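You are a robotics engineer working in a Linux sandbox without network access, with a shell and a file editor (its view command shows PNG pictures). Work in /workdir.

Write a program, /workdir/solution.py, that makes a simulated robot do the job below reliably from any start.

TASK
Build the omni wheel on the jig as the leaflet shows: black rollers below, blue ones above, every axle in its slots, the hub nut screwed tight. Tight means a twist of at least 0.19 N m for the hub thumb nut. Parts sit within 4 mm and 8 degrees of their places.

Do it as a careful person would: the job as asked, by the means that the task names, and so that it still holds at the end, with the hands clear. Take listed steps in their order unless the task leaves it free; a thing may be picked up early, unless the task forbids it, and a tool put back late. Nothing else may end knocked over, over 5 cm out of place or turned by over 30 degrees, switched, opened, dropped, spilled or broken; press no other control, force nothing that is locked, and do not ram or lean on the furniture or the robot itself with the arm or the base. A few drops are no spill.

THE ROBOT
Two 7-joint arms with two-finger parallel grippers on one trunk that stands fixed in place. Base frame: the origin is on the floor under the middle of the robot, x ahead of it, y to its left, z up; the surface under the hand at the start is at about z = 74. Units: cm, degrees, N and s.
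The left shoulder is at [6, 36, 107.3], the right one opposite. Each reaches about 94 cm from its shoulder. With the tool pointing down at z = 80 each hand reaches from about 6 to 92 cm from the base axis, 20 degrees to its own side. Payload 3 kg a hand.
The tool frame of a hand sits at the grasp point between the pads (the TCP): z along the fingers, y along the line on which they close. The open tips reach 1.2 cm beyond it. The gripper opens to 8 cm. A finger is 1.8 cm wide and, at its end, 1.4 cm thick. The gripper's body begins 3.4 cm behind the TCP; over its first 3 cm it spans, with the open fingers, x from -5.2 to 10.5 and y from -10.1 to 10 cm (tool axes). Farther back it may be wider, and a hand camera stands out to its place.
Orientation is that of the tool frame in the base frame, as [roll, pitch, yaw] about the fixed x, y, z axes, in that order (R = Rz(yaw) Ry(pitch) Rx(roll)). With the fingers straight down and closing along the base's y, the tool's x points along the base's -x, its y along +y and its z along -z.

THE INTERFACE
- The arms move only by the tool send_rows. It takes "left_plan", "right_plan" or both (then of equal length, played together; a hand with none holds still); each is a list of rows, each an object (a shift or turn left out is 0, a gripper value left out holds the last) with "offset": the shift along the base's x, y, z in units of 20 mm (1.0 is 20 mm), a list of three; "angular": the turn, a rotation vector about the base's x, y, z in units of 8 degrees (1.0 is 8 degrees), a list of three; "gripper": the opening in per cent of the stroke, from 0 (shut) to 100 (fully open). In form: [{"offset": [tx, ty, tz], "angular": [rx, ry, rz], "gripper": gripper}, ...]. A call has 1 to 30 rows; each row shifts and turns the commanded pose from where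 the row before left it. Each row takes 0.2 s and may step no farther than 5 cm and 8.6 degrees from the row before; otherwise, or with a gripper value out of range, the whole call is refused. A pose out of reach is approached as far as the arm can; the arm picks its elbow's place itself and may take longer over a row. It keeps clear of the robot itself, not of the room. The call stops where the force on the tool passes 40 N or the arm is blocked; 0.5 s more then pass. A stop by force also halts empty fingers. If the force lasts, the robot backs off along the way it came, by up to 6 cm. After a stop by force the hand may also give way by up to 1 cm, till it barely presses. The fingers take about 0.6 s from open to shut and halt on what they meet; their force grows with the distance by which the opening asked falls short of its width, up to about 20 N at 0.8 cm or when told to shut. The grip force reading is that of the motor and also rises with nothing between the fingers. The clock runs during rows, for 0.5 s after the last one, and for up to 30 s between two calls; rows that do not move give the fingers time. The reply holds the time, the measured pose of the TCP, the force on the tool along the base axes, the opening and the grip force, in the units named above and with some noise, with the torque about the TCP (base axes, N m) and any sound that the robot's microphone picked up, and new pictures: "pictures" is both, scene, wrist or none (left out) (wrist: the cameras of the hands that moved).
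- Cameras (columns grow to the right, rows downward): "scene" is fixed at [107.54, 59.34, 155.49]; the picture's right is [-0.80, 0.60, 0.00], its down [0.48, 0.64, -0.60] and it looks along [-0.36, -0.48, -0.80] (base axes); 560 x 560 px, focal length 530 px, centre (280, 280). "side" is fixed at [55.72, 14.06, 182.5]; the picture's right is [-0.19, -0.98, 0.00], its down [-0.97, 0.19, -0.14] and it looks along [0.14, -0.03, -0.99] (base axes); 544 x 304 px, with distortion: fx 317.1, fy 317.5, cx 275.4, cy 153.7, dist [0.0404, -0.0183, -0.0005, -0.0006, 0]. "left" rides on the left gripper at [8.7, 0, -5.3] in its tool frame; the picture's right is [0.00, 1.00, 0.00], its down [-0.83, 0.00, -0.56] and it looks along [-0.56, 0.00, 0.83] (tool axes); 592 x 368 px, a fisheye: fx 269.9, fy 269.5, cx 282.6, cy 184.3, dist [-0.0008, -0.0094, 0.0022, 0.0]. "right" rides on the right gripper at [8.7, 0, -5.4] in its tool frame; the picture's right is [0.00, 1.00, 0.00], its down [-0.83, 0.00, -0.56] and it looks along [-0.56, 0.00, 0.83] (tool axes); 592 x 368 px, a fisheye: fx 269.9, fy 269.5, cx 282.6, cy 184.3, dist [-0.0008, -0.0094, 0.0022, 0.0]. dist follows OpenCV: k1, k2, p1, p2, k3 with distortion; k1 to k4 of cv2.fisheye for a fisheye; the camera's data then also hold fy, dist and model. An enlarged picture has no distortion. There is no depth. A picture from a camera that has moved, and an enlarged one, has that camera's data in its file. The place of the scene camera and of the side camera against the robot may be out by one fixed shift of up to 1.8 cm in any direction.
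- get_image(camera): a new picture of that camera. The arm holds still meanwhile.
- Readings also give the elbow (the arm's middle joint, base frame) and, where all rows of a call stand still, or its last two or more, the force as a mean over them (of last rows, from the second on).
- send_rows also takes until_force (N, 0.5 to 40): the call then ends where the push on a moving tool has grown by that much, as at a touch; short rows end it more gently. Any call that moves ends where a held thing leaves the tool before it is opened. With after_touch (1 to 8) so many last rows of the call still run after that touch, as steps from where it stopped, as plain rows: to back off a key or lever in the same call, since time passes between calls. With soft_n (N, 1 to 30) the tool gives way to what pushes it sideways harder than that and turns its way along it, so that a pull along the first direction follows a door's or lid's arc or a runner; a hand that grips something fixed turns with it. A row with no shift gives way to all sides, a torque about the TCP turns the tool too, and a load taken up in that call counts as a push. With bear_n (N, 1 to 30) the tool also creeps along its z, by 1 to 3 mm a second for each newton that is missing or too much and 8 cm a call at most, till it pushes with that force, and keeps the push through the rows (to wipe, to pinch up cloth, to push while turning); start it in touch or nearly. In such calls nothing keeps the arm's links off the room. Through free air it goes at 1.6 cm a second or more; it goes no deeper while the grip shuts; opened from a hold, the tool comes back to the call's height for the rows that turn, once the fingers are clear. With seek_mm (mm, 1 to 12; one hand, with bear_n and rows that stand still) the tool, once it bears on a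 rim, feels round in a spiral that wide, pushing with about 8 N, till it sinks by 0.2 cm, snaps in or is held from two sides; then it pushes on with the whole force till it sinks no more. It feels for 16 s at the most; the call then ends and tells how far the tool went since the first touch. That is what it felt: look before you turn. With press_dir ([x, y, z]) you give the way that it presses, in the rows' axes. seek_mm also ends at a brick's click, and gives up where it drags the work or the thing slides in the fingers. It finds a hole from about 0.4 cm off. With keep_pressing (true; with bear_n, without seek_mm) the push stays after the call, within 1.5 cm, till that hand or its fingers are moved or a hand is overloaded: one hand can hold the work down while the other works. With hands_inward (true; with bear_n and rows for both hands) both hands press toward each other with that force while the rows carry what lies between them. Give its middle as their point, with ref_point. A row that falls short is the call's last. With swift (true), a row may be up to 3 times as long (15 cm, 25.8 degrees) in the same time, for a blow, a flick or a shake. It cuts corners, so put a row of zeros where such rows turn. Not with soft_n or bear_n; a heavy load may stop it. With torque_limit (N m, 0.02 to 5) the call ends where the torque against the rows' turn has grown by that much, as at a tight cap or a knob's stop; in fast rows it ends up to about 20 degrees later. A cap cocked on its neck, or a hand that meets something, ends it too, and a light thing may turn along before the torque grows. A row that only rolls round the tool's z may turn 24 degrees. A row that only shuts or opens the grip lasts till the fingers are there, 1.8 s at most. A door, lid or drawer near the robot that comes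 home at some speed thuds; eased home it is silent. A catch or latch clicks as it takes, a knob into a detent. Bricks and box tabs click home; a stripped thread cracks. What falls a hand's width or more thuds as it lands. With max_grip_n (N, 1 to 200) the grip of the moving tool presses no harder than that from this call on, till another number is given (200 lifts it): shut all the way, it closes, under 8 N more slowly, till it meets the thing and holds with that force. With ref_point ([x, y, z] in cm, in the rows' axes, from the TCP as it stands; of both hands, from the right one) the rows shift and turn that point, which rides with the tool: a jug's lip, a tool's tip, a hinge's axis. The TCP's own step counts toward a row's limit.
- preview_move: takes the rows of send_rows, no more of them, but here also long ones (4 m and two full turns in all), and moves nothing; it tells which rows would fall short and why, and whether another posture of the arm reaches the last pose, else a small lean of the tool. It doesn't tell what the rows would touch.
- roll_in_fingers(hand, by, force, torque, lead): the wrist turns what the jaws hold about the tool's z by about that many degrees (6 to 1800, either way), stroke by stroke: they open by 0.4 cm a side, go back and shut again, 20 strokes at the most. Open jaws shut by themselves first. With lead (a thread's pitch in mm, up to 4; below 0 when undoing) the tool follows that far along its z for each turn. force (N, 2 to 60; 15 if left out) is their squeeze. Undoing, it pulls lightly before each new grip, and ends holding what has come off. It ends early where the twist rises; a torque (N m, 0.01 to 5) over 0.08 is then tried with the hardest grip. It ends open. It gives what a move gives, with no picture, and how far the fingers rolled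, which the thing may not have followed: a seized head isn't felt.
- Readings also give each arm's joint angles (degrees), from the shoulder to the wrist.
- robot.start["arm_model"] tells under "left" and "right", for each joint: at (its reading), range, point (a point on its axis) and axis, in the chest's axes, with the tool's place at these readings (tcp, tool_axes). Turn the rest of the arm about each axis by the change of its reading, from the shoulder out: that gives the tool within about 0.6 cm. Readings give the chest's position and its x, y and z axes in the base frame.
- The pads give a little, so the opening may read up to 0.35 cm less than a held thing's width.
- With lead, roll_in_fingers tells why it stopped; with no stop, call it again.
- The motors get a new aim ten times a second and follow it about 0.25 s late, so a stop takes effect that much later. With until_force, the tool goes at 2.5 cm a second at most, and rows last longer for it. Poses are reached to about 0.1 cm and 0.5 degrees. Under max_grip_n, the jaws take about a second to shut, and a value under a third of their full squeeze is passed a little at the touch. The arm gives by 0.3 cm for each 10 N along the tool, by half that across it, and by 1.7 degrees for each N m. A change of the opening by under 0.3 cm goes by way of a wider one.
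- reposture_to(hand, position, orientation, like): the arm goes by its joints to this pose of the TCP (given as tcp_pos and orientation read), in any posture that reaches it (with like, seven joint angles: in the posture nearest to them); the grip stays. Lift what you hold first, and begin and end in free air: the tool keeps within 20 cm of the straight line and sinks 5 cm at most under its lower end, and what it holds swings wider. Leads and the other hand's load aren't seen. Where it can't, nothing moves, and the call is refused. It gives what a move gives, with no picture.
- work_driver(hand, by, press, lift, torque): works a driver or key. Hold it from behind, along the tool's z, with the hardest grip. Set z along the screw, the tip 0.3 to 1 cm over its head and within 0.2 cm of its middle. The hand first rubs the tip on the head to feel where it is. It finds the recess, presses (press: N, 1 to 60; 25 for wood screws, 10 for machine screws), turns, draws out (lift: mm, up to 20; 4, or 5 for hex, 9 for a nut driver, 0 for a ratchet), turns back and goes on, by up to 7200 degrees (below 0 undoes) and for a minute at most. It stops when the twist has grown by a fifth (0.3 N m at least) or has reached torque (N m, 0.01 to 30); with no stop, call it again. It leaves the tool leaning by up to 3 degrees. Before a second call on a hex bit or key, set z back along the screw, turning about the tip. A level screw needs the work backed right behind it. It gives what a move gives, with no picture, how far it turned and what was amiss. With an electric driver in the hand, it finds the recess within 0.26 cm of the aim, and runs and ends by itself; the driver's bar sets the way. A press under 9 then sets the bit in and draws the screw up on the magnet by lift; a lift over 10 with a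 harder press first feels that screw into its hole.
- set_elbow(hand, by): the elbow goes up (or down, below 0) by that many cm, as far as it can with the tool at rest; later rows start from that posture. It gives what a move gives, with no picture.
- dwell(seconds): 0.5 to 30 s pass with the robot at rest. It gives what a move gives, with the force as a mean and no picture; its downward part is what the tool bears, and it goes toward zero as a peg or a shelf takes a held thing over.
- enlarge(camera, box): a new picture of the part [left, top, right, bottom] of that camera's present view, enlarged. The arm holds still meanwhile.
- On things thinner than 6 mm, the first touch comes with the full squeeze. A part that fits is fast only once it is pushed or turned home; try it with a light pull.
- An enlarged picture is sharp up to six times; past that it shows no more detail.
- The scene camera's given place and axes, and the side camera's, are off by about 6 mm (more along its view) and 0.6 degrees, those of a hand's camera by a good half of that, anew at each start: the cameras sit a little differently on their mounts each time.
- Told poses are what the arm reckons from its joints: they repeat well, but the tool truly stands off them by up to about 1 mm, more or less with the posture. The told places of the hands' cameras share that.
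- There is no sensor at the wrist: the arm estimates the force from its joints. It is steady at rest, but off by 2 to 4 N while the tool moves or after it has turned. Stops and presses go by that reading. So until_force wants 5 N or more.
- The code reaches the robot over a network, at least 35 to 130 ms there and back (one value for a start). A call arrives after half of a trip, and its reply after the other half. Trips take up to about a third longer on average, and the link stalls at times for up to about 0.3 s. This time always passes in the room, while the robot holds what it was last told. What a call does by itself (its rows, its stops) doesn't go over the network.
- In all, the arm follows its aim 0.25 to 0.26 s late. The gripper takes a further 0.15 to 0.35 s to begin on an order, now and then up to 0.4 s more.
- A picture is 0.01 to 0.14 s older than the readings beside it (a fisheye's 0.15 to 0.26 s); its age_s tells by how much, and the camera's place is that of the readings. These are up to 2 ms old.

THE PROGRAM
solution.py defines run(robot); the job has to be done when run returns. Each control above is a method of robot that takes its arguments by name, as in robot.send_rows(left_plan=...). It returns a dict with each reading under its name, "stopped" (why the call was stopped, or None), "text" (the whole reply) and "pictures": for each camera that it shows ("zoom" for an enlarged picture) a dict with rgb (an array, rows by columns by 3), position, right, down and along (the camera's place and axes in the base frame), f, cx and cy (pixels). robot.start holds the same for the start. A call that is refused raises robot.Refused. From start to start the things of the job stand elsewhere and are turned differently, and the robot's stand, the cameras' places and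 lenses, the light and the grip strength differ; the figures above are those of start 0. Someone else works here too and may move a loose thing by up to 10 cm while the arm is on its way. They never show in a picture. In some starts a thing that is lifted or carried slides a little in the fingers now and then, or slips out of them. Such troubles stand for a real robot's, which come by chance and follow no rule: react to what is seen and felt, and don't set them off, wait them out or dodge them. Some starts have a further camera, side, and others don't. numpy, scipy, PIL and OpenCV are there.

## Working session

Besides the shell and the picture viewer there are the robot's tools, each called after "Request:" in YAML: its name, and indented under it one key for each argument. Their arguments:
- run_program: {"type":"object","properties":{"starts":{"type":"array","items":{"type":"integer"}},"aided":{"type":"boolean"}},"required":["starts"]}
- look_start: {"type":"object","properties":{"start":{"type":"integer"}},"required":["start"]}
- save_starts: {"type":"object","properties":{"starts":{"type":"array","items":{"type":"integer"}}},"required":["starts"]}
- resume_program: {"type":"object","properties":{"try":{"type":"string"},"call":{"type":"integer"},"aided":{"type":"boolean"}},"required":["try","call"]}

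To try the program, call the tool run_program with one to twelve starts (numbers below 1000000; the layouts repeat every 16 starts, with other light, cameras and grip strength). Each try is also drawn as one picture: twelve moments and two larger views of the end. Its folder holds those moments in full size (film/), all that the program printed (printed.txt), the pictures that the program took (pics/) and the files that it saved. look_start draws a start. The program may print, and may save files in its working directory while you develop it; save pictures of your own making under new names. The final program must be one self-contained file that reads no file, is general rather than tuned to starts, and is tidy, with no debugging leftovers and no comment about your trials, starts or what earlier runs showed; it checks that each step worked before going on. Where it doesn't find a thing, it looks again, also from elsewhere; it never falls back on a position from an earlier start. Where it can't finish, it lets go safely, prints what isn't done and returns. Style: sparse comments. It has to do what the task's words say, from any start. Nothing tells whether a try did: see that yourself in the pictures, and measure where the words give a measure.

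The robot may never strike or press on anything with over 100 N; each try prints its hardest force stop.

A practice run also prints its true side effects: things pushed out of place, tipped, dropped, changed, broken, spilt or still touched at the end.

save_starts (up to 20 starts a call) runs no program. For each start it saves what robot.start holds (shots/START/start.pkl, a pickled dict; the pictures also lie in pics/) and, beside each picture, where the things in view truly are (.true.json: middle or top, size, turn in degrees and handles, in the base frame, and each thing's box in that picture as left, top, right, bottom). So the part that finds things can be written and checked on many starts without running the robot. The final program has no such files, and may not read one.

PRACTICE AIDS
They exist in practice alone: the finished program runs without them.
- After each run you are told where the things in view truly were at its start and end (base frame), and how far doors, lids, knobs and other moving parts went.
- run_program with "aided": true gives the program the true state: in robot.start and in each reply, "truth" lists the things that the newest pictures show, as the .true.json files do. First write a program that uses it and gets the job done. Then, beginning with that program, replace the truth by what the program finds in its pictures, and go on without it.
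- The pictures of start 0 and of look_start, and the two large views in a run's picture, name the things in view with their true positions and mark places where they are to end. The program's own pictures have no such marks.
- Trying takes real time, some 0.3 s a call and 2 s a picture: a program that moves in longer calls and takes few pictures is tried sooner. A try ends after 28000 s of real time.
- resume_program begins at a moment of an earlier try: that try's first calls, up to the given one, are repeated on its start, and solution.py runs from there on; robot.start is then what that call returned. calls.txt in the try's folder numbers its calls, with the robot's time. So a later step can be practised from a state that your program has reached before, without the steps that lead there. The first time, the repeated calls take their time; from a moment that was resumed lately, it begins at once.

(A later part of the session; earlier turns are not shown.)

```bash
cd /workdir; cat v/r0.txt | cut -c1-220 | head -120; ls; ls -d runs/* 2>/dev/null | tail -3
```

```text
13 [78.  4.] hubR3 redL1 kL1 kR1 kL1 kR2 (-120 L1) kL1 kR2 whiR5 bR0 bL0 bL1 bL2 (-120 L2) bR0 bL0 covL0 nutR2 screw left lean 0 | 660s cpu 17
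2 [83.   9.1] relay hubR1 hubL2 redL1 kL1 kL1 kL1 (-60 L14) kL1 (-60 L8) kL1 (-60 L2) kL1 whiR4 bL0 bL1 bR1 (-60 L15) bR1 (-60 L9) bR1 (-60 L3) bR1 covL2 relay nutR0 nutL4 screw left lean 10 | 770s cpu 27
100 [78.  -5.9] hubR0 redL2 kL1 kR1 kR2 (180 R2) kL1 kR1 kR2 whiR1 bR0 bR0 bR0 bL1 (-120 R1) bR0 bR0 covL4 nutR0 screw right lean 0 | 654s cpu 17
101 [78.  4.] hubR4 redL0 kL1 kL1 kR2 (-180 L2) kL1 kL1 kR2 whiR0> bL0 bL0 bL0 bR1 (-120 L2) bL0 bR1 covL2 nutR2 screw left lean 0 | 672s cpu 18
102 [78. 14.] hubL4 redL0 kL1 kL1 kL1 (-180 L2) kL1 kL1 kL1 whiR4 bL0 bL0 bL0 bL1 (-120 L1) bL0 bL0 covL0 relay nutR6 nutL0 screw left lean 0 | 634s cpu 31
103 [78.  -5.9] hubR0 redL2 kL1 kR1 kL1 kR1 (-120 R1) kL1 kR1 whiR0 bR0 bR0 bR0 bR1 (-120 R1) bR1 bR1 covL4 nutR0 screw right lean 0 | 646s cpu 17
104 [78. 14.] relay hubR0 hubL0 redL0 kL1 kL1 kL1 kL2 (120 L1) kL1 kL3 whiL2 bL0 bL0 bL0 bL0 bL2 (-60 L1) bL1 covL1 relay nutR1 nutL0 screw left lean 0 | 632s cpu 25
105 [78.  4.] hubR3 redL3 kL1 kL1 kR2 (-180 L2) kL1 kL1 kR2 whiR0 bL0 bL0 bL0 bR1 (-120 L2) bL0 bR1 covL0 nutR2 screw left lean 0 | 671s cpu 17
106 [78.  -5.9] hubR2 redR1 kL1 kR1 kR2 (180 R2) kL1 kR1 kR2 whiR1 bR0 bR0 bR0 bL1 (-120 R1) bR0 bR0 covL4 nutR0 screw right lean 0 | 649s cpu 17
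107 [78.   9.1] hubR4 redL0 kL1 kL1 kL1 (-180 L2) kL1 kL1 kL2 whiR2 bL0 bL0 bL0 bL1 (-120 L1) bL0 bL1 covL2 relay nutR8 nutL1 screw left lean 0 | 652s cpu 34
108 [78.  9.] relay hubR7 hubL0 redL1 kL1 kL1 kL1 (-180 L2) kL1 kL1 kL2 whiR2 bL0 bL0 bL0 bL1 (-120 L1) bL0 bL2 covL2 relay nutR10 nutL2 screw left lean 0 | 680s cpu 35
109 [78.  -5.9] hubR0 redL2 kL1 kR1 kR2 (180 R2) kL1 kR1 kR2 whiR1 bR0 bR0 bR0 bL1 (-120 R1) bR0 bR0 covL4 relay nutR8 nutR0 screw right lean 0 | 685s cpu 33
110 [78.  4.] hubR4 redL0 kL1 kL1 kR2 (-180 L2) kL1 kL1 kR2 whiR0> bL0 bL0 bL0 bR1 (-120 L2) bL0 bR1 covL0 relay nutR7 nutL0 screw left lean 0 | 709s cpu 30
111 [78. 14.] relay hubR13 hubL0 redL0 kL1 kL1 kL1 (180 L2) kL1 kL1 kL1 whiR4 bL0 bL0 bL0 bL1 (-120 L1) bL0 bL0 covL0 nutL2 screw left lean 0 | 625s cpu 23
112 [78. -6.] relay hubR12 hubR0 redL3 kL1 kR1 kL1 kR1 (-120 R1) kL1 kR1 whiR0 bR0 bR0 bR0 bR1 (-120 R1) bR1 bR1 covL4 nutR2 screw right lean 0 | 665s cpu 20
Setback: the nut is out of reach
113 [78.  4.] hubR3 redL0 kL1 kR1 kL1 kR2 (-120 L1) kL1 kR2 whiR0 bR0 bL0 bL1 bL2 (-120 L2) bR0 bL0 covL0 relay FAIL RuntimeError('trouble')[('the nut is out of reach',)] def recover(s): raise RuntimeError('trouble') | 5
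114 [83.   9.1] relay hubR0 hubL2 redL1 kL1 kL1 kR2 (120 L11) kL1 kL1 (60 L2) kL2 relay whiR0> whiL3 bL0 bL0 bL1 (-60 L16) bL0 (-60 L10) bL1 (-60 L4) bR1 covL2 relay nutR0 nutL4 screw left lean 10 | 740s cpu 28
Setback: the nut is out of reach
115 [78.  4.] hubR3 redL0 kL1 kL1 kR2 (-180 L2) kL1 kL1 kR2 whiR0 bL0 bL0 bL0 bR1 (-120 L2) bL0 bR1 covL0 relay FAIL RuntimeError('trouble')[('the nut is out of reach',)] def recover(s): raise RuntimeError('trouble') | 5
Setback: the hub is out of reach
116 [78. -6.] relay FAIL RuntimeError('trouble')[('the hub is out of reach',)] def recover(s): raise RuntimeError('trouble') | 0s cpu 8
Setback: the hub is out of reach
117 [83.   9.1] relay FAIL RuntimeError('trouble')[('the hub is out of reach',)] def recover(s): raise RuntimeError('trouble') | 0s cpu 6
118 [78. -1.] hubR2 redL2 kL1 kL1 kR2 (-180 R4) kL1 kL1 kR2 whiR0 bR0 bL0 bR0 bL1 (-120 R3) bL0 bR0 covL2 nutR1 screw right lean 0 | 689s cpu 17
119 [78. -1.] hubR2 redL1 kL1 kL1 kR2 (180 R4) kL1 kL1 kR2 whiR0 bR0 bL0 bR0 bL1 (-120 R3) bL0 bR0 covL2 relay nutR10 nutR1 screw right lean 0 | 714s cpu 31
120 [78.  4.] relay hubR8 hubL0 redL0 kL1 kL1 kR2 (-180 L2) kL1 kL1 kR2 whiR0 bL0 bL0 bL0 bR1 (-120 L2) bL0 bR1 covL0 nutR2 screw left lean 0 | 696s cpu 19
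121 [78.  4.] hubR3 redL0 kL1 kL1 kR2 (-180 L2) kL1 kL1 kR2 whiR0 bL0 bL0 bL0 bR1 (-120 L2) bL0 bR1 covL0 nutL1 screw left lean 0 | 666s cpu 18
     hit red plate cover 14
122 [78.  4.] hubR3 redL0 kL1 kL1 kR2 (-180 L2) kL1 kL1 kR2 whiR2 bL0 bL0 bL0 bR1 (-120 L2) bL0 bR1 covL0 nutR3 screw left lean 0 | 671s cpu 18
123 [78.  9.] relay hubR11 hubL0 redL0 kL1 kL1 kL1 (-180 L2) kL1 kL1 kL2 whiL2> bL0 bL0 bL0 bL1 (-120 L1) bL0 bL2 covL0 nutR4 screw left lean 0 | 625s cpu 22
124 [78.   4.1] hubR3 redL0 kL1 kL1 kR2 (-180 L2) kL1 kL1 kR2 whiR2> bL0 bL0 bL0 bR1 (-120 L2) bL0 bR1 covL0 nutR2 screw left lean 0 | 673s cpu 19
Setback: the hub is out of reach
125 [78. 14.] relay FAIL RuntimeError('trouble')[('the hub is out of reach',)] def recover(s): raise RuntimeError('trouble') | 0s cpu 7
Setback: the nut is out of reach
126 [78.  4.] hubR3 redL1 kL1 kR1 kL1 kR2 (-120 L1) kL1 kR2 whiR0 bR0 bL0 bL1 bL2 (-120 L2) bR0 bL0 covL0 relay FAIL RuntimeError('trouble')[('the nut is out of reach',)] def recover(s): raise RuntimeError('trouble') | 5
Setback: the hub is out of reach
127 [78.  -5.9] relay FAIL RuntimeError('trouble')[('the hub is out of reach',)] def recover(s): raise RuntimeError('trouble') | 0s cpu 7
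128 [78. 14.] relay hubR3 hubL0 redL0 kL1 kL1 kL1 kL2 (120 L1) kL1 kL3 whiL0 bL0 bL0 bL0 bL0 bL2 (-60 L1) bL1 covL2 relay nutR0 nutL0 screw left lean 0 | 634s cpu 27
129 [78.  -5.9] hubR0 redL2 kL1 kR1 kL1 kR1 (-120 R1) kL1 kR1 whiR0 bR0 bR0 bR0 bR1 (-120 R1) bR1 bR1 covL4 nutR2 screw right lean 0 | 642s cpu 23
130 [78. 14.] relay hubR5 hubL0 redL0 kL1 kL1 kL1 (-180 L2) kL1 kL1 kL1 whiR4 bL0 bL0 bL0 bL1 (-120 L1) bL0 bL0 covL0 nutL4 screw left lean 0 | 617s cpu 28
131 [78. 14.] relay hubR1 hubL0 redL0 kL1 kL1 kL1 kL2 (120 L1) kL1 kL3 whiR4 bL0 bL0 bL0 bL0 bL2 (-60 L1) bL1 covL0 relay nutR0 nutL0 screw left lean 0 | 646s cpu 44
132 [78.  4.] hubR3 redL1 kL1 kR1 kL1 kR2 (-120 L1) kL1 kR2 whiR2 bR0 bL0 bL1 bL2 (-120 L2) bR0 bL0 covL0 nutR2 screw left lean 0 | 657s cpu 26
133 [78.  -5.9] hubR0 redL2 kL1 kR1 kR2 (180 R2) kL1 kR1 kR2 whiR0 bR0 bR0 bR0 bL1 (-120 R1) bR0 bR0 covL4 nutR0 screw right lean 0 | 651s cpu 25
134 [78.  -5.9] hubR2 redL2 kL1 kR1 kR2 (180 R2) kL1 kR1 kR2 whiR0> bR0 bR0 bR0 bL1 (-120 R1) bR0 bR0 covL4 nutR0 screw right lean 0 | 652s cpu 26
Setback: the nut is out of reach
135 [78. 14.] relay hubR5 hubL0 redL0 kL1 kL1 kL1 kL2 (120 L1) kL1 kL3 whiL2 bL0 bL0 bL0 bL0 bL2 (-60 L1) bL1 covL0 relay FAIL RuntimeError('trouble')[('the nut is out of reach',)] def recover(s): raise RuntimeError('tro
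136 [78. -1.] hubR3 redL0 kL1 kR1 kL1 kR1 (-120 R3) kL1 kR2 whiR1 bR0 bR0 bL1 (180 R4) bR0 bR0 bL1 covL2 nutR1 screw right lean 0 | 671s cpu 26
Setback: the nut is out of reach
137 [78. 14.] relay hubR5 hubL0 redL0 kL1 kL1 kL1 kL2 (120 L1) kL1 kL3 whiR4 bL0 bL0 bL0 bL0 bL2 (-60 L1) bL1 covL0 relay FAIL RuntimeError('trouble')[('the nut is out of reach',)] def recover(s): raise RuntimeError('tro
138 [78.  4.] hubL2 redL1 kL1 kL1 kR2 (-180 L2) kL1 kL1 kR2 whiR3 bL0 bL0 bL0 bR1 (-120 L2) bL0 bR1 covL0 nutR2 screw left lean 0 | 663s cpu 27
139 [78. 14.] relay hubR14 hubL0 redL0 kL1 kL1 kL1 (-180 L2) kL1 kL1 kL1 whiR4 bL0 bL0 bL0 bL1 (-120 L1) bL0 bL0 covL0 nutL0 screw left lean 0 | 620s cpu 33
Setback: the nut is out of reach
140 [78.  4.] hubR4 redL1 kL1 kL1 kR2 (-180 L2) kL1 kL1 kR2 whiR0 bL0 bL0 bL0 bR1 (-120 L2) bL0 bR1 covL0 relay FAIL RuntimeError('trouble')[('the nut is out of reach',)] def recover(s): raise RuntimeError('trouble') | 5
141 [78. -1.] hubR2 redL4 kL1 kL1 kR2 (-180 R4) kL1 kL1 kR2 whiR0 bR0 bL0 bR0 bL1 (-120 R3) bL0 bR0 covL2 nutR1 screw right lean 0 | 689s cpu 27
142 [78.  9.] hubR5 redL0 kL1 kL1 kL1 kR2 (-120 L1) kL1 kR2 whiR3 bL0 bL0 bL0 bL1 (-120 L1) bL0 bL1 covL0 nutR4 screw left lean 0 | 624s cpu 27
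143 [78.   4.1] hubR3 redL1 kL1 kR1 kL1 kR2 (-120 L1) kL1 kR2 whiR2 bR0 bL0 bL1 bL2 (-120 L2) bR0 bL0 covL0 nutR2 screw left lean 0 | 658s cpu 27
Setback: the nut is out of reach
144 [78.  4.] relay hubR9 hubL0 redL0 kL1 kL1 kR2 (-180 L2) kL1 kL1 kR2 whiR0 bL0 bL0 bL0 bR1 (-120 L2) bL0 bR1 covL0 relay FAIL RuntimeError('trouble')[('the nut is out of reach',)] def recover(s): raise RuntimeError('t
Setback: the hub is out of reach
145 [78.  -5.9] relay FAIL RuntimeError('trouble')[('the hub is out of reach',)] def recover(s): raise RuntimeError('trouble') | 0s cpu 12
146 [78.   4.1] hubR3 redL0 kL1 kL1 kR2 (-180 L2) kL1 kL1 kR2 whiR2 bL0 bL0 bL0 bR1 (-120 L2) bL0 bR1 covL2 nutR2 screw left lean 0 | 669s cpu 22
147 [78.  9.] hubR4 redL1 kL1 kL1 kL1 (-180 L2) kL1 kL1 kL2 whiR2 bL0 bL0 bL0 bL1 (-120 L1) bL0 bL2 covL0 nutR4 screw left lean 0 | 617s cpu 22
148 [78.   9.1] relay hubR14 hubL0 redL0 kL1 kL1 kL1 (-180 L2) kL1 kL1 kL2 whiR2 bL0 bL0 bL0 bL1 (-120 L1) bL0 bL1 covL0 nutR4 screw left lean 0 | 635s cpu 26
Setback: the nut is out of reach
149 [78.  4.] hubR4 redL0 kL1 kR1 kL1 kR2 (-120 L1) kL1 kR2 whiR0 bR0 bL0 bL1 bL2 (-120 L2) bR0 bL0 covL0 relay FAIL RuntimeError('trouble')[('the nut is out of reach',)] def recover(s): raise RuntimeError('trouble') | 5
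150 [78.  -5.9] hubR4 redL2 kL1 kR1 kL1 kR1 (-120 R1) kL1 kR1 whiR0 bR0 bR0 bR0 bR1 (-120 R1) bR1 bR1 covL3 nutR4 screw right lean 0 | 642s cpu 26
151 [78. 14.] relay hubR0 hubL0 redL0 kL1 kL1 kL1 (-180 L2) kL1 kL1 kL1 whiL4 bL0 bL0 bL0 bL1 (-120 L1) bL0 bL0 covL0 relay nutR0 nutL0 screw left lean 0 | 646s cpu 37
152 [78.  4.] hubL0 redL0 kL1 kR1 kL1 kR2 (-120 L1) kL1 kR2 whiR0 bR0 bL0 bL1 bL2 (-120 L2) bR0 bL0 covL0 nutR2 screw left lean 0 | 650s cpu 20
153 [78. 14.] relay hubR0 hubL0 redL0 kL1 kL1 kL1 kL2 (120 L1) kL1 kL3 whiR4> bL0 bL0 bL0 bL0 bL2 (-60 L1) bL1 covL1 relay nutR0 nutL0 screw left lean 0 | 651s cpu 32
154 [78.  4.] relay hubR13 hubL0 redL1 kL1 kL1 kR2 (-180 L2) kL1 kL1 kR2 whiR2 bL0 bL0 bL0 bR1 (-120 L2) bL0 bR1 covL0 nutR2 screw left lean 0 | 694s cpu 25
Setback: the nut is out of reach
155 [78.   9.1] hubL4 redL1 kL1 kL1 kL1 kR2 (-120 L1) kL1 kR2 whiR2 bL0 bL0 bL0 bL1 (-120 L1) bL0 bL1 covL1 relay FAIL RuntimeError('trouble')[('the nut is out of reach',)] def recover(s): raise RuntimeError('trouble') |
156 [78. -1.] relay hubR13 hubL2 redL0 kL1 kR1 kL1 kR1 (-120 R3) kL1 kR2 whiR0> bR0 bR0 bL1 (-180 R4) bR0 bR0 bL1 covL2 nutR4 screw right lean 0 | 692s cpu 35
157 [78.  9.] hubR5 redL0 kL1 kL1 kL1 kR2 (-120 L1) kL1 kR2 whiR2> bL0 bL0 bL0 bL1 (-120 L1) bL0 bL1 covL0 nutR4 screw left lean 0 | 627s cpu 24
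158 [78. -1.] hubR2 redL1 kL1 kL1 kR2 (-180 R4) kL1 kL1 kR2 whiR0 bR0 bL0 bR0 bL1 (-120 R3) bL0 bR0 covL2 nutR1 screw right lean 0 | 689s cpu 28
159 [78.   4.1] hubR3 redL0 kL1 kL1 kR2 (-180 L2) kL1 kL1 kR2 whiR2 bL0 bL0 bL0 bR1 (-120 L2) bL0 bR1 covL1 nutR2 screw left lean 0 | 672s cpu 27
Setback: the hub is out of reach
160 [78.  9.] relay FAIL RuntimeError('trouble')[('the hub is out of reach',)] def recover(s): raise RuntimeError('trouble') | 0s cpu 13
base.py
build.py
cam.py
core.py
d2.py
d3.py
d4.py
dev
dims.py
dl.py
dry.py
dv.py
ed.py
ex1.py
lay.py
layouts.pkl
lg.sh
mklay.py
mont.py
o1.py
pics
rnd.py
runs
shots
solution.py
src
src_old
start0
t.py
t_cal.py
t_dims.py
t_dims2.py
t_find.py
t_plan.py
t_plan2.py
t_rack.py
t_white.py
tr.sh
v
runs/020_start38
runs/020_start40
runs/020_start45
```

```bash
cd /workdir; wc -l src/*.py dev/*.py; cat src/a_geometry.py src/b_vision.py
```

```text
  301 src/a_geometry.py
  333 src/b_vision.py
  143 src/c_arms.py
  103 src/d_plans.py
  122 src/e_bench.py
  520 src/f_job.py
   27 dev/collect.py
   18 dev/fine.py
  105 dev/log.py
   18 dev/nut0.py
   22 dev/nut1.py
   15 dev/nut2.py
   15 dev/x1.py
 1742 total
"""Builds the omni wheel on its jig: hub, red plate, black rollers, white plate, blue rollers, cover, nut.

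Every part is found by fitting a model of its edges to wrist pictures. Grasps and paths are
chosen against the same models. Lengths are in cm, angles in degrees, poses are 4 x 4 matrices.
"""
import collections
import itertools

import cv2
import numpy as np
from numpy.linalg import inv, norm
from scipy.spatial import cKDTree
from scipy.spatial.transform import Rotation

TABLE = 74.0
HANDS = ("left", "right")


class Trouble(Exception):
    """A step did not go as planned."""


# ---------------------------------------------------------------- poses

def rigid(shift=(0, 0, 0), turn=(0, 0, 0)):
    pose = np.eye(4)
    pose[:3, :3] = Rotation.from_rotvec(np.radians(turn)).as_matrix()
    pose[:3, 3] = shift
    return pose


def spin(angle):
    return rigid(turn=(0, 0, angle))


def up(height):
    return rigid((0, 0, height))


def about(point, angle):
    """A turn about the upright line through the point."""
    return rigid(point) @ spin(angle) @ rigid(-point)


def apply(pose, points):
    return points @ pose[:3, :3].T + pose[:3, 3]


def turn_of(pose):
    return np.degrees(Rotation.from_matrix(pose[:3, :3]).as_rotvec())


def yaw_of(pose):
    return np.degrees(np.arctan2(pose[1, 0], pose[0, 0]))


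def tilt_of(pose):
    return np.degrees(np.arccos(np.clip(pose[2, 2], -1, 1)))


def level(pose, height=TABLE):
    return rigid((*pose[:2, 3], height), (0, 0, yaw_of(pose)))


def wrap(angle, period=360):
    return (angle + period / 2) % period - period / 2


def unit(v):
    return v / (norm(v, axis=-1, keepdims=True) + 1e-12)


def thin(points, count):
    return points[np.linspace(0, len(points) - 1, min(count, len(points))).astype(int)]


def crossing(start, end, low, high):
    """Where, from 0 to 1, each segment enters and leaves a box."""
    step = end - start + 1e-9
    a, b = (low - start) / step, (high - start) / step
    return np.maximum(np.minimum(a, b).max(-1), 0), np.minimum(np.maximum(a, b).min(-1), 1)


# ---------------------------------------------------------------- shapes

def polar(radius, angle):
    angle = np.radians(angle)
    return np.stack([radius * np.cos(angle), radius * np.sin(angle)], -1)


def circle(radius, corners=48, start=0):
    return polar(radius, start + np.arange(corners) * 360 / corners)


def hexagon(across, start=30):
    return circle(across / np.sqrt(3), 6, start)


def repeated(half, count, start=0):
    """An outline of `count` equal sectors, from the half of one that lies above the x axis."""
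    half = np.array(half, float)
    sector = np.vstack([half[::-1] * [1, -1], half])
    return np.vstack([sector @ spin(start + k * 360 / count)[:2, :2].T for k in range(count)])


def spokes(start=0, pocket=0):
    """Six spokes with a roller's gap at `start`, and axle pockets of that half width."""
    notch = [(6.4 - pocket, 2), (6.4 - pocket, 2.7), (6.4 + pocket, 2.7), (6.4 + pocket, 2)]
    half = [*polar(2.7, np.array([5.7, 17.2])), (5.6, 2.54), (5.6, 2)]
    return repeated(half + (notch if pocket else []) + [*polar(7.5, np.array([15.47, 21.3, 27.1]))], 6, start)


def rails(pockets):
    rail = [(3.1, -13.3), (3.1, 13.3), (2.1, 13.3)]
    for y in RACK_PLACES[::-1] if pockets else ():
        rail += [(2.1, y + .35), (2.75, y + .35), (2.75, y - .35), (2.1, y - .35)]
    rail = np.array(rail + [(2.1, -13.3)])
    return rail, -rail


class Shape:
    def survey(self, points):
        """Keeps the bounds, points on the faces that look up, and a cloud for clearance checks."""
        self.low, self.high = points.min(0) - .02, points.max(0) + .02
        self.middle, self.rest = (self.low + self.high) / 2, up(-self.low[2])
        self.radius = norm(points[:, :2], axis=1).max()
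        pitch = min(.5, self.radius / 8)
        grid = np.mgrid[self.low[0]:self.high[0]:pitch, self.low[1]:self.high[1]:pitch, self.high[2]:self.low[2]:-.05]
        grid = np.moveaxis(grid, 0, -1).reshape(-1, grid.shape[-1], 3)
        solid = self.inside(grid)
        self.tops = grid[np.arange(len(grid)), solid.argmax(1)][solid.any(1)]
        points = np.vstack([points, self.tops])
        self.cloud = points[np.unique(np.round(points / .3), axis=0, return_index=True)[1]]

    def hides(self, points, eye):
        enter, leave = crossing(points, eye, self.low, self.high)
        near = np.flatnonzero(enter < leave)
        share = enter[near, None] + (leave - enter)[near, None] * np.linspace(.1, 1, 36) ** 1.6
        hidden = np.zeros(len(points), bool)
        hidden[near] = self.inside(points[near, None] + share[..., None] * (eye - points[near, None])).any(1)
        return hidden


class Stack(Shape):
    """Extruded outlines on top of each other; a layer is its top height and its outlines."""
    CELL = .025

    def __init__(self, period, step, *layers):
        self.period = period
        self.levels = np.array([0] + [layer[0] for layer in layers])
        self.half = (np.abs(np.vstack([o for layer in layers for o in layer[1:]])).max(0) / self.CELL).astype(int) + 3
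        self.solid = np.zeros((len(layers) + 2, *(2 * self.half[::-1] + 1)), np.uint8)
        edges = []
        for k, (top, *outlines) in enumerate(layers):
            cv2.fillPoly(self.solid[k + 1], [np.int32((o / self.CELL + self.half) * 16 + .5) for o in outlines], 1, shift=4)
            for outline in outlines:
                edges += self.trace(outline, self.levels[k], top, step)
        points, along = np.array(edges)[:, :3], np.array(edges)[:, 3:]
        upright = along[:, 2] > 0
        first = np.where(upright[:, None], [1, 0, 0], [0, 0, 1])
        around = np.einsum("kc,cnd->nkd", circle(1, 12, 15), np.array([first, np.cross(along, first)]))
        filled = self.inside(points[:, None] + .07 * around)
        crease = (filled.sum(1) >= 1) & (filled.sum(1) <= 4 + upright)
        self.creases = points[crease], along[crease], -unit((around * filled[..., None]).sum(1))[crease]
        self.survey(points[crease])

    @staticmethod
    def trace(outline, bottom, top, step):
        edges = []
        for before, corner, after in zip(np.roll(outline, 1, 0), outline, np.roll(outline, -1, 0)):
            side = after - corner
            count = max(1, round(norm(side) / step))
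            edges += [(*(corner + side * (k + .5) / count), z, *unit(side), 0) for k in range(count) for z in (bottom, top)]
            if unit(side) @ unit(corner - before) < .8:
                count = int((top - bottom) / step)
                edges += [(*corner, bottom + (top - bottom) * (k + .5) / count, 0, 0, 1) for k in range(count)]
        return edges

    def inside(self, points):
        cell = np.clip(points[..., :2] / self.CELL + self.half + .5, 0, 2 * self.half).astype(int)
        return self.solid[np.searchsorted(self.levels, points[..., 2]), cell[..., 1], cell[..., 0]] > 0

    def edges(self, eye):
        return self.creases


class Barrel(Shape):
    """A roller with its axle along x."""
    period = 180
    END, AXLE, PIN, BELLY, TAPER = 1.9, 2.59, .235, 1.19, .24 / 1.9 ** 2

    def __init__(self):
        x, angle = np.mgrid[-self.AXLE:self.AXLE:21j, 0:360:20].reshape(2, -1)
        self.survey(np.c_[x, polar(self.girth(x), angle)])

    def girth(self, x):
        return np.where(abs(x) <= self.END, self.BELLY - self.TAPER * x ** 2, self.PIN)

    def inside(self, points):
        return (abs(points[..., 0]) < self.AXLE) & (norm(points[..., 1:], axis=-1) < self.girth(points[..., 0]))

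    def edges(self, eye):
        found = []
        for end, count in ((self.END, 40), (self.AXLE, 14)):
            rim = circle(1, count)
            for sign in (-1, 1):
                x = np.full(count, sign * end)
                found.append((np.c_[x, rim * self.girth(end)], np.c_[0 * x, -rim[:, 1], rim[:, 0]], unit(np.c_[x / end, rim])))
        for x in (np.linspace(-1.8, 1.8, 26), np.linspace(2.05, 2.45, 4), -np.linspace(2.05, 2.45, 4)):
            girth, slope = self.girth(x), np.where(abs(x) < self.END, -2 * self.TAPER * x, 0)
            cosine = (girth + slope * (eye[0] - x)) / norm(eye[1:])
            for sign in (-1, 1):
                out = polar(1, np.degrees(np.arctan2(eye[2], eye[1]) + sign * np.arccos(np.clip(cosine, -1, 1))))
                outline = np.c_[x, out * girth[:, None]]
                found.append([part[abs(cosine) < .9] for part in (outline, unit(np.gradient(outline, axis=0)), np.c_[0 * x, out])])
        return [np.vstack(part) for part in zip(*found)]


class Group(Shape):
    """Shapes at fixed poses, seen as one."""

    def __init__(self, period, *parts):
        self.period, self.parts = period, parts
        self.survey(np.vstack([apply(pose, shape.cloud) for shape, pose in parts]))

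    def inside(self, points):
        return np.any([shape.inside(apply(inv(pose), points)) for shape, pose in self.parts], 0)

    def edges(self, eye):
        found = []
        for shape, pose in self.parts:
            points, along, out = shape.edges(apply(inv(pose), eye))
            found.append((apply(pose, points), along @ pose[:3, :3].T, out @ pose[:3, :3].T))
        return [np.vstack(part) for part in zip(*found)]


RACK_PLACES = 4.6 * (np.arange(6) - 2.5)
BORE = hexagon(2.45)
BOLTS = [circle(.41, 10) + corner for corner in circle(6.22, 4, 45)]
JIG = Stack(180, .3, (1.3, circle(7.78, 4, 45)), (1.47, circle(3), hexagon(2.46, 0), *BOLTS),
            (2.85, circle(3), hexagon(2.46, 0)), (3, circle(3), hexagon(2.77, 0)))
SOCKET = Stack(60, .15, (2.85, circle(2.2), hexagon(2.46, 0)), (3, circle(2.2), hexagon(2.77, 0)))
RACK = Stack(180, .3, (.32, circle(np.sqrt(2), 4, 45) * [3.1, 13.3]), (1.38, *rails(False)), (1.78, *rails(True)))
HUB = Stack(60, .2, (1.6, hexagon(2.4)), (2.1, circle(2.38)), (7.2, hexagon(2.4)), (7.4, hexagon(2)), (8.7, circle(.5, 16)))
RED = Stack(60, .3, (.7, spokes(), BORE), (1.25, spokes(0, .275), BORE), (1.4, spokes(0, .425), BORE))
WHITE = Stack(60, .3, (.5, spokes(), BORE), (1.1, circle(2.7), BORE), (1.8, spokes(30), BORE),
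              (2.35, spokes(30, .275), BORE), (2.5, spokes(30, .425), BORE))
COVER = Stack(60, .3, (.5, spokes(30), BORE), (1.5, circle(2.7), BORE))
KNOB = repeated(polar(np.array([2.1, 2, 1.96]), np.array([5.6, 14, 21.5])), 8)
NUT = Stack(45, .15, (.4, circle(1.1, 24), circle(.65, 20)), (1.8, KNOB, circle(.65, 20)))
ROLLER = Barrel()
RACK_SEATS = [rigid((0, y, 1.6)) for y in RACK_PLACES]
FULL_RACK = Group(180, (RACK, np.eye(4)), *[(ROLLER, seat) for seat in RACK_SEATS])
FULL_RACK.tops = FULL_RACK.tops[FULL_RACK.tops[:, 2] > 2.3]  # the rollers give it its colour
LYING = rigid((-3.7, 0, 2.79), (0, 103, 0))
LYING_HUB = Group(360, (HUB, LYING))


class Thing:
    """A part or fixture. It follows what it is `on`: another thing or the arm that holds it."""

    def __init__(self, name, shape, colour, local=None, on=None):
        self.name, self.shape, self.colour, self.on = name, shape, colour, on
        self.local = np.eye(4) if local is None else local
        self.stray = self.relayed = False

    @property
    def pose(self):
        return self.on.pose @ self.local if self.on else self.local

    @pose.setter
    def pose(self, pose):
        self.local = inv(self.on.pose) @ pose if self.on else pose

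    def rest_on(self, carrier):
        pose, self.on = self.pose, carrier
        self.pose = pose

    def rides(self, carrier):
        return self.on is carrier or isinstance(self.on, Thing) and self.on.rides(carrier)

    def cloud(self):
        return apply(self.pose, self.shape.cloud)

    def centre(self):
        return apply(self.pose, self.shape.middle)

    def frame(self):
        """An upright frame at its centre."""
        return rigid(self.centre(), (0, 0, yaw_of(self.pose)))


def gripper_boxes(width):
    """Low and high corners in the tool frame: fingers and palm first, then what stands behind them."""
    a = width / 2
    finger = [(-.9, a, -.6, .9, a + 1.45, 1.2), (-1.05, a, -2, 1.05, a + 2, -.6), (-1.05, a, -3.4, 1.05, a + 2.6, -2)]
    boxes = finger + [(x0, -y1, z0, x1, -y0, z1) for x0, y0, z0, x1, y1, z1 in finger]
    boxes += [(-2.1, -10.1, -5, 2.1, 10.1, -3.4), (-3.2, -10.1, -10.4, 3.2, 10.1, -5), (-5.2, -1.7, -8.2, -2.6, 1.7, -4.5),
              (7.2, -1.5, -8.4, 10.6, 1.5, -4.9), (2.7, -1.5, -10, 8, 1.5, -6.5), (-4.6, -9, -24, 4.6, 9, -10.4)]
    return np.array(boxes).reshape(-1, 2, 3)


# ---------------------------------------------------------------- vision

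# Bounds on log(red / green), log(blue / green) and log brightness, each less that of the table.
COLOURS = {
    "table": ((-.08, -.09, -1.2), (.055, .065, .6)),
    "red": ((.6, -.4, -2), (3, .4, 1)),
    "yellow": ((.1, -3, -1.2), (.6, -.6, 1)),
    "blue": ((-1, .4, -1.6), (-.15, 2, .5)),
    "black": ((.03, .02, -3), (.3, .3, -.7)),
    "grey": ((.04, .05, -1.2), (.25, .25, .1)),
    "pale": ((.05, -.05, -.5), (.22, .2, 1)),
}


def table_grid(step, xs=(52, 104), ys=(-62, 66)):
    return np.mgrid[xs[0]:xs[1]:step, ys[0]:ys[1]:step, TABLE:TABLE + 1].reshape(3, -1).T


def camera_pose(picture):
    pose = rigid(picture["position"])
    pose[:3, :3] = Rotation.from_matrix(np.c_[picture["right"], picture["down"], picture["along"]]).as_matrix()
    return pose


class View:
    """An undistorted wrist picture with the pose of its camera."""

    def __init__(self, picture, arm):
        self.arm, self.tool, self.width = arm, arm.pose, arm.width
        self.told = camera_pose(picture)
        self.eye = self.told @ arm.mount
        self.focal, self.middle = picture["f"], np.array([picture["cx"], picture["cy"]]) - .5
        self.rgb = np.float32(picture["rgb"])
        self.size = np.array(self.rgb.shape[1::-1])
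        self.tone = cv2.GaussianBlur(16 * np.sqrt(self.rgb + 6), (0, 0), .9)
        dx, dy = (cv2.Sobel(self.tone, -1, *order) / 8 for order in ((1, 0), (0, 1)))
        xx, yy, xy = (dx * dx).sum(2), (dy * dy).sum(2), (dx * dy).sum(2)
        self.noise = max(np.median(xx + yy), .3)
        self.grain = np.dstack([xx - yy, 2 * xy]) / (xx + yy + 12 * self.noise)[..., None]
        light = np.log(cv2.GaussianBlur(self.rgb, (0, 0), 1.2) + 8)
        self.tints = np.dstack([light[..., 0] - light[..., 1], light[..., 2] - light[..., 1], light.mean(2)])
        self.ground = self.table_tint() if arm.ground is None else arm.ground

    def project(self, points):
        local = (points - self.eye[:3, 3]) @ self.eye[:3, :3]
        return self.middle + self.focal * local[..., :2] / np.maximum(local[..., 2:], .1)

    def scale(self, point):
        """Pixels to a cm at that point."""
        return self.focal / max((point - self.eye[:3, 3]) @ self.eye[:3, 2], 1)

    def shows(self, pixels):
< truncated lines 369-383 >
...def coloured(self, colour):
        return cv2.inRange(self.tints, *(np.array(COLOURS[colour]) + self.ground)) > 0

    def painted(self, thing, others):
        """For each point on the thing's top that is in sight, whether it has the thing's colour."""
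        points = apply(thing.pose, thing.shape.tops)
        points = points[self.clear(points + (0, 0, .1), [thing] + others)]
        return self.pick(self.coloured(thing.colour), self.project(points))

    def covered(self, things, grow=0):
        """The pixels that the things and the fingers take up."""
        mask = np.zeros(self.rgb.shape[:2], np.uint8)
        corners = [apply(self.tool, np.array(list(itertools.product(*box.T)))) for box in gripper_boxes(self.width)[:6]]
        for points in [thing.cloud() for thing in things] + corners:
            outline = cv2.convexHull(np.int32(np.clip(self.project(points), -3000, 3000)))
            cv2.fillConvexPoly(mask, outline, 1)
            cv2.polylines(mask, [outline], True, 1, 1 + int(2 * grow * min(self.scale(points[0]), 30)))
        return mask > 0

    def clear(self, points, things):
        """Which points are in the picture and behind neither the gripper nor one of the things."""
        seen = self.shows(self.project(points))
        local, eye = apply(inv(self.tool), points), apply(inv(self.tool), self.eye[:3, 3])
        for low, high in gripper_boxes(self.width)[:8]:
            enter, leave = crossing(local, eye, low - .12, high + .12)
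            seen &= enter >= leave
        for thing in things:
            back = inv(thing.pose)
            seen[seen] = ~thing.shape.hides(apply(back, points[seen]), apply(back, self.eye[:3, 3]))
        return seen

    def edges(self, thing, others):
        """Points and directions of the thing's edges that this view should show, in its own frame."""
        points, along, out = thing.shape.edges(apply(inv(thing.pose), self.eye[:3, 3]))
        seen = self.clear(apply(thing.pose, points + .04 * out), [thing] + [o for o in others if o is not thing])
        return points[seen], along[seen]

    def measure(self, points, along, reach):
        """For each edge point: the edge's normal in the picture, how far off a real edge lies, and its weight."""
        pixels = self.project(points)
        tangent = unit(self.project(points + .01 * along) - pixels)
        normal = np.c_[-tangent[:, 1], tangent[:, 0]]
        steps = np.arange(-round(reach) - 2, round(reach) + 2.1, .5)
        profile = 0
        for side in (-2, 0, 2):
            line = np.float32(pixels[:, None] + normal[:, None] * steps[:, None] + tangent[:, None] * side)
            profile = profile + cv2.remap(self.tone, line, None, cv2.INTER_LINEAR, borderMode=cv2.BORDER_REPLICATE) / 3
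        slope, steps = norm(profile[:, 4:] - profile[:, :-4], axis=2) / 2, steps[3:-3]
        peak = (slope[:, 1:-1] >= slope[:, :-2]) & (slope[:, 1:-1] > slope[:, 2:])
        merit = peak * np.minimum(slope[:, 1:-1], 15) ** .7 * np.exp(-(steps / reach) ** 2)
        best, rows = merit.argmax(1), np.arange(len(points))
        a, b, c = (slope[rows, best + k] for k in range(3))
        offset = steps[best] + .25 * (a - c) / np.minimum(a - 2 * b + c, -1e-6)
        return normal, offset, peak.any(1) * np.clip((b / np.sqrt(self.noise) - 1.2) / 4, 0, 1)

    def leverage(self, points, normal, frame):
        """How the points move along their normals as they shift and turn in `frame`."""
        local = apply(inv(self.eye), points)
        pull = np.c_[normal, -(normal * local[:, :2]).sum(1) / local[:, 2]] * self.focal / local[:, 2:]
        pull = pull @ self.eye[:3, :3].T @ frame[:3, :3]
        return np.c_[pull, np.radians(np.cross(apply(inv(frame), points), pull))]

    def confirmed(self, thing, others):
        """For each edge point in sight, how far the picture bears it out."""
        points, along = self.edges(thing, others)
        if len(points) < 25:
            return np.zeros(0)
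        _, offset, weight = self.measure(apply(thing.pose, points), along @ thing.pose[:3, :3].T, 4)
        slack = np.clip(.035 * self.scale(thing.centre()), .8, 2.5)
        return np.minimum(3 * weight, 1) * (abs(offset) < slack)


def edge_match(views, thing, others):
    marks = np.concatenate([view.confirmed(thing, others) for view in views])
    return marks.sum() / max(len(marks), 1)


def colour_match(views, thing, others):
    marks = np.concatenate([view.painted(thing, others) for view in views])
    return marks.sum() / max(len(marks), 5)


def seek(views, thing, others, frame, span, steps=6):
    """Moves the thing to where its edges suit best, trying shifts and turns in `frame` up to `span`."""
    pose, step, seen = inv(frame) @ thing.pose, max(*span[:3], .12 * steps) / steps, []
    for view in views:
        points, along = view.edges(thing, others)
        if len(points) >= 25:
            grain = cv2.GaussianBlur(view.grain, (0, 0), max(.45 * step * view.scale(thing.centre()), .8))
            seen.append((view, grain, apply(pose, thin(points, 220)), thin(along, 220) @ pose[:3, :3].T))
    if not seen:
        return
    lever = np.percentile(norm(seen[0][2], axis=1), 80)
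    counts = np.round(np.r_[span[:3], np.radians(span[3:]) * lever] / step).astype(int)
    tries = [np.linspace(-s, s, 2 * n + 1) if n else [0] for s, n in zip(span, counts)]
    shifts, best = np.array(list(itertools.product(*tries[:3]))), (-np.inf, None)
    for turn in itertools.product(*tries[3:]):
        turned, score = frame @ rigid(turn=turn), 0
        for view, grain, points, along in seen:
            at = apply(turned, points)
            x, y = unit(view.project(at + .01 * along @ turned[:3, :3].T) - view.project(at)).T
            pixels = view.project(at + (shifts @ frame[:3, :3].T)[:, None])
            score = score + (view.pick(grain, pixels) * np.c_[y * y - x * x, -2 * x * y]).sum((1, 2))
        if score.max() > best[0]:
            best = score.max(), rigid(shifts[score.argmax()], turn)
    thing.pose = frame @ best[1] @ pose


def fit(views, spreads, others, reaches=(.3, .2, .12, .08, .08), mount=None):
    """Fits poses to the views' edges. `spreads` gives each thing a frame and how far it may be off in it.

    With `mount`, the camera's place on the hand is fitted too and returned.
    """
    things, starts = list(spreads), [thing.pose for thing in spreads]
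    sigma = [spreads[thing][1] for thing in things]
    if mount is not None:
        sigma += [(.4, .4, .4, .5, .5, .5)] + [(.04,) * 6] * len(views)
    prior = 1 / np.ravel(sigma) ** 2
    state, count, edges = np.zeros((len(sigma), 6)), len(things), {}
    for v, view in enumerate(views if mount is not None else ()):
        off = inv(view.told @ mount) @ view.eye
        state[count + 1 + v] = *off[:3, 3], *turn_of(off)
    for turn, reach in enumerate(reaches):
        hessian, gradient = np.diag(prior), -prior * state.ravel()
        for (v, view), (k, thing) in itertools.product(enumerate(views), enumerate(things)):
            if turn % 3 == 0:
                edges[v, k] = view.edges(thing, others)
            points, along = edges[v, k]
            if len(points) < 10:
                continue
            points = apply(thing.pose, points)
            pixels = np.clip(reach * view.scale(thing.centre()), 2.5, 24)
            normal, offset, weight = view.measure(points, along @ thing.pose[:3, :3].T, pixels)
            weight = weight / (1 + (offset / (.3 * pixels)) ** 2) ** 2 / (.5 * pixels) ** 2
            rows = np.zeros((len(points), len(sigma), 6))
            rows[:, k] = view.leverage(points, normal, spreads[thing][0])
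            if mount is not None:
                rows[:, count] = rows[:, count + 1 + v] = -view.leverage(points, normal, view.eye)
            rows = rows.reshape(len(points), -1)
            hessian += rows.T @ (rows * weight[:, None])
            gradient += rows.T @ (weight * offset)
        state += np.linalg.solve(hessian, gradient).reshape(-1, 6)
        moves = [rigid(x[:3], x[3:]) for x in state]
        for thing, start, move in zip(things, starts, moves):
            thing.pose = spreads[thing][0] @ move @ inv(spreads[thing][0]) @ start
        if mount is not None:
            for view, move in zip(views, moves[count + 1:]):
                view.eye = view.told @ mount @ moves[count] @ move
    return None if mount is None else mount @ moves[count]


def settle(views, thing, others):
    """Fits a thing that may lie askew. Returns how well it then matches."""
    start, best = thing.pose, (-1, None)
    turn = min(86 / thing.shape.radius, thing.shape.period / 2)
    tilt = (0, 35) if thing.shape in (ROLLER, LYING_HUB) else (15, 15)
    flat, askew = ((1.5, 1.5, .9, 0, 0, turn), 6), ((1, 1, 1, *tilt, 0), 3)
    for searches in ((), (flat,), (askew, ((.8, .8, .5, 0, 0, turn / 2), 4)), (askew,)):
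        thing.pose = start
        for span, steps in searches:
            seek(views, thing, others, thing.frame(), span, steps)
        fit(views, {thing: (thing.frame(), (1, 1, 1, 10, 10, 10))}, others)
        best = max(best, (edge_match(views, thing, others), thing.pose), key=lambda found: found[0])
        if best[0] > .75:
            break
        if searches:
            start = thing.pose
    match, thing.pose = best
    return match


class Floor:
    """What the table looks like from above: where it is bare, and what stands on it besides the parts."""
    STEP, LOW, HIGH = .5, np.array([36, -84]), np.array([128, 84])

    def __init__(self, views):
        self.shape = tuple(((self.HIGH - self.LOW) / self.STEP).astype(int))
        self.cells = table_grid(self.STEP, *zip(self.LOW, self.HIGH))
        self.bare = self.anywhere(views, lambda view: view.coloured("table") & ~view.covered([]))
        self.wide = cv2.dilate(np.uint8(self.opened(~self.bare, 8)).reshape(self.shape), np.ones((7, 7))) > 0

    def anywhere(self, views, mask):
        seen = [view.pick(mask(view), view.project(self.cells)) for view in views]
        return self.opened(np.any(seen, 0), .5)

    def opened(self, mask, radius):
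        disc = cv2.getStructuringElement(cv2.MORPH_ELLIPSE, (int(2 * radius / self.STEP) + 1,) * 2)
        return cv2.morphologyEx(np.uint8(mask).reshape(self.shape), cv2.MORPH_OPEN, disc).ravel() > 0

    def clutter(self, views, things):
        """Points for what isn't a part: low things, and the leaflet as a wall that leans back."""
        free = self.anywhere(views, lambda view: view.coloured("table") & ~view.covered([]) | view.covered(things, .8) & ~view.covered([], .8))
        taken = self.opened(~free, .5)
        paper = self.anywhere(views, lambda view: view.coloured("pale"))
        paper = cv2.morphologyEx(np.uint8(paper).reshape(self.shape), cv2.MORPH_CLOSE, np.ones((15, 15)))
        paper = self.opened(paper.ravel() & taken & (self.cells[:, 0] > 75), 3)
        depth = self.STEP * cv2.distanceTransform(np.uint8(paper).reshape(self.shape), cv2.DIST_L2, 3).ravel()
        sparse = (np.indices(self.shape) % 2 == 0).all(0).ravel()
        points = [self.cells[taken & sparse] + (0, 0, height) for height in (1, 2.8)]
        points += [self.cells[(depth > height / 5 - .5) & (depth <= height / 5) & (depth > 0)] + (0, 0, height) for height in range(4, 30, 2)]
        return np.vstack(points)

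    def places(self, step):
        """A grid over the table, without what is too large to be a part."""
        grid = table_grid(step)
        return grid[~self.wide[tuple(((grid[:, :2] - self.LOW) / self.STEP).astype(int).T)]]


def perches(places, things, radius):
    """The places, and those beside a thing raised to the heights that it reaches."""
    points, found = np.vstack([thing.cloud() for thing in things]), [places]
    for height in (1.3, 2.6, 4.8, 7.3):
        gaps = cKDTree(points[points[:, 2] > TABLE + height - .6, :2]).query(places[:, :2])[0]
        found.append(places[gaps < radius] + (0, 0, height))
    return np.vstack(found)


def likely_poses(views, thing, others, places):
    """Poses at which the thing's colour fills its outline and bare table lies around it, the likeliest first."""
    shape, maps = thing.shape, []
    for view in views:
        own, seen = view.coloured(thing.colour), ~view.covered([])
        alike = [other for other in others if view.pick(own, view.project(other.cloud())).mean() > .25]
        own = own * (1 - .5 * view.covered(alike)) * ~view.covered([other for other in alike if other.shape is shape])
        around = view.coloured("table") | view.covered(others)
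        maps.append(np.float32(np.dstack([own, around & seen, seen])))

    def shares(places, points):
        votes = sum(view.pick(image, view.project(places[:, None] + points)) for view, image in zip(views, maps))
        return (votes[..., :2] / np.maximum(votes[..., 2:], 1)).mean(1)

    guesses = [spin(yaw) @ shape.rest for yaw in np.arange(0, shape.period, np.degrees(1.5 / shape.radius))]
    scores = np.zeros((len(guesses), len(places)))
    for score, guess in zip(scores, guesses):
        cloud, ways = apply(guess, shape.cloud), np.c_[circle(1, 16), np.zeros(16)]
        around = cloud[(cloud @ ways.T).argmax(0)] + 1.2 * ways
        around = np.vstack([around, (around + np.roll(around, 1, 0)) / 2])
        tops = apply(guess, thin(shape.tops, 47))
        near = np.flatnonzero(shares(places, thin(tops, 5))[:, 0] > .3)
        score[near] = shares(places[near], tops)[:, 0] * (1 + shares(places[near], around)[:, 1])
    while scores.max() > .6:
        guess, place = np.unravel_index(scores.argmax(), scores.shape)
        scores[:, norm(places - places[place], axis=1) < max(2.2, .55 * shape.radius)] = 0
        yield rigid(places[place]) @ guesses[guess]


def find(views, thing, others, floor, fallen=False):
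    """Looks for the thing wherever the views reach and leaves it at the best place. Returns how well it suits."""
    best, shape = (0, thing.pose), thing.shape
    places = floor.places(np.clip(shape.radius / 6, .5, .9))
    guesses = likely_poses(views, thing, others, perches(places, others, shape.radius) if fallen else places)
    for guess in itertools.islice(guesses, 30 if fallen else 8):
        showing = [view for view in views if view.shows(view.project(apply(guess, shape.tops))).mean() > .7]
        for group in [showing] if fallen and showing else [[view] for view in showing]:
            thing.pose = guess
            if fallen:
                settle(group, thing, others)
            else:
                seek(group, thing, others, thing.frame(), (1.7, 1.7, shape.radius / 12, 0, 0, min(86 / shape.radius, shape.period / 2)))
                fit(group, {thing: (thing.frame(), (1, 1, .5, .4, .4, 6))}, others)
            merit = edge_match(group, thing, others) * min(colour_match(group, thing, others) / .9, 1) ** 2
            best = max(best, (merit, thing.pose), key=lambda found: found[0])
        if best[0] > .6:
            break
    merit, thing.pose = best
    return merit
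```

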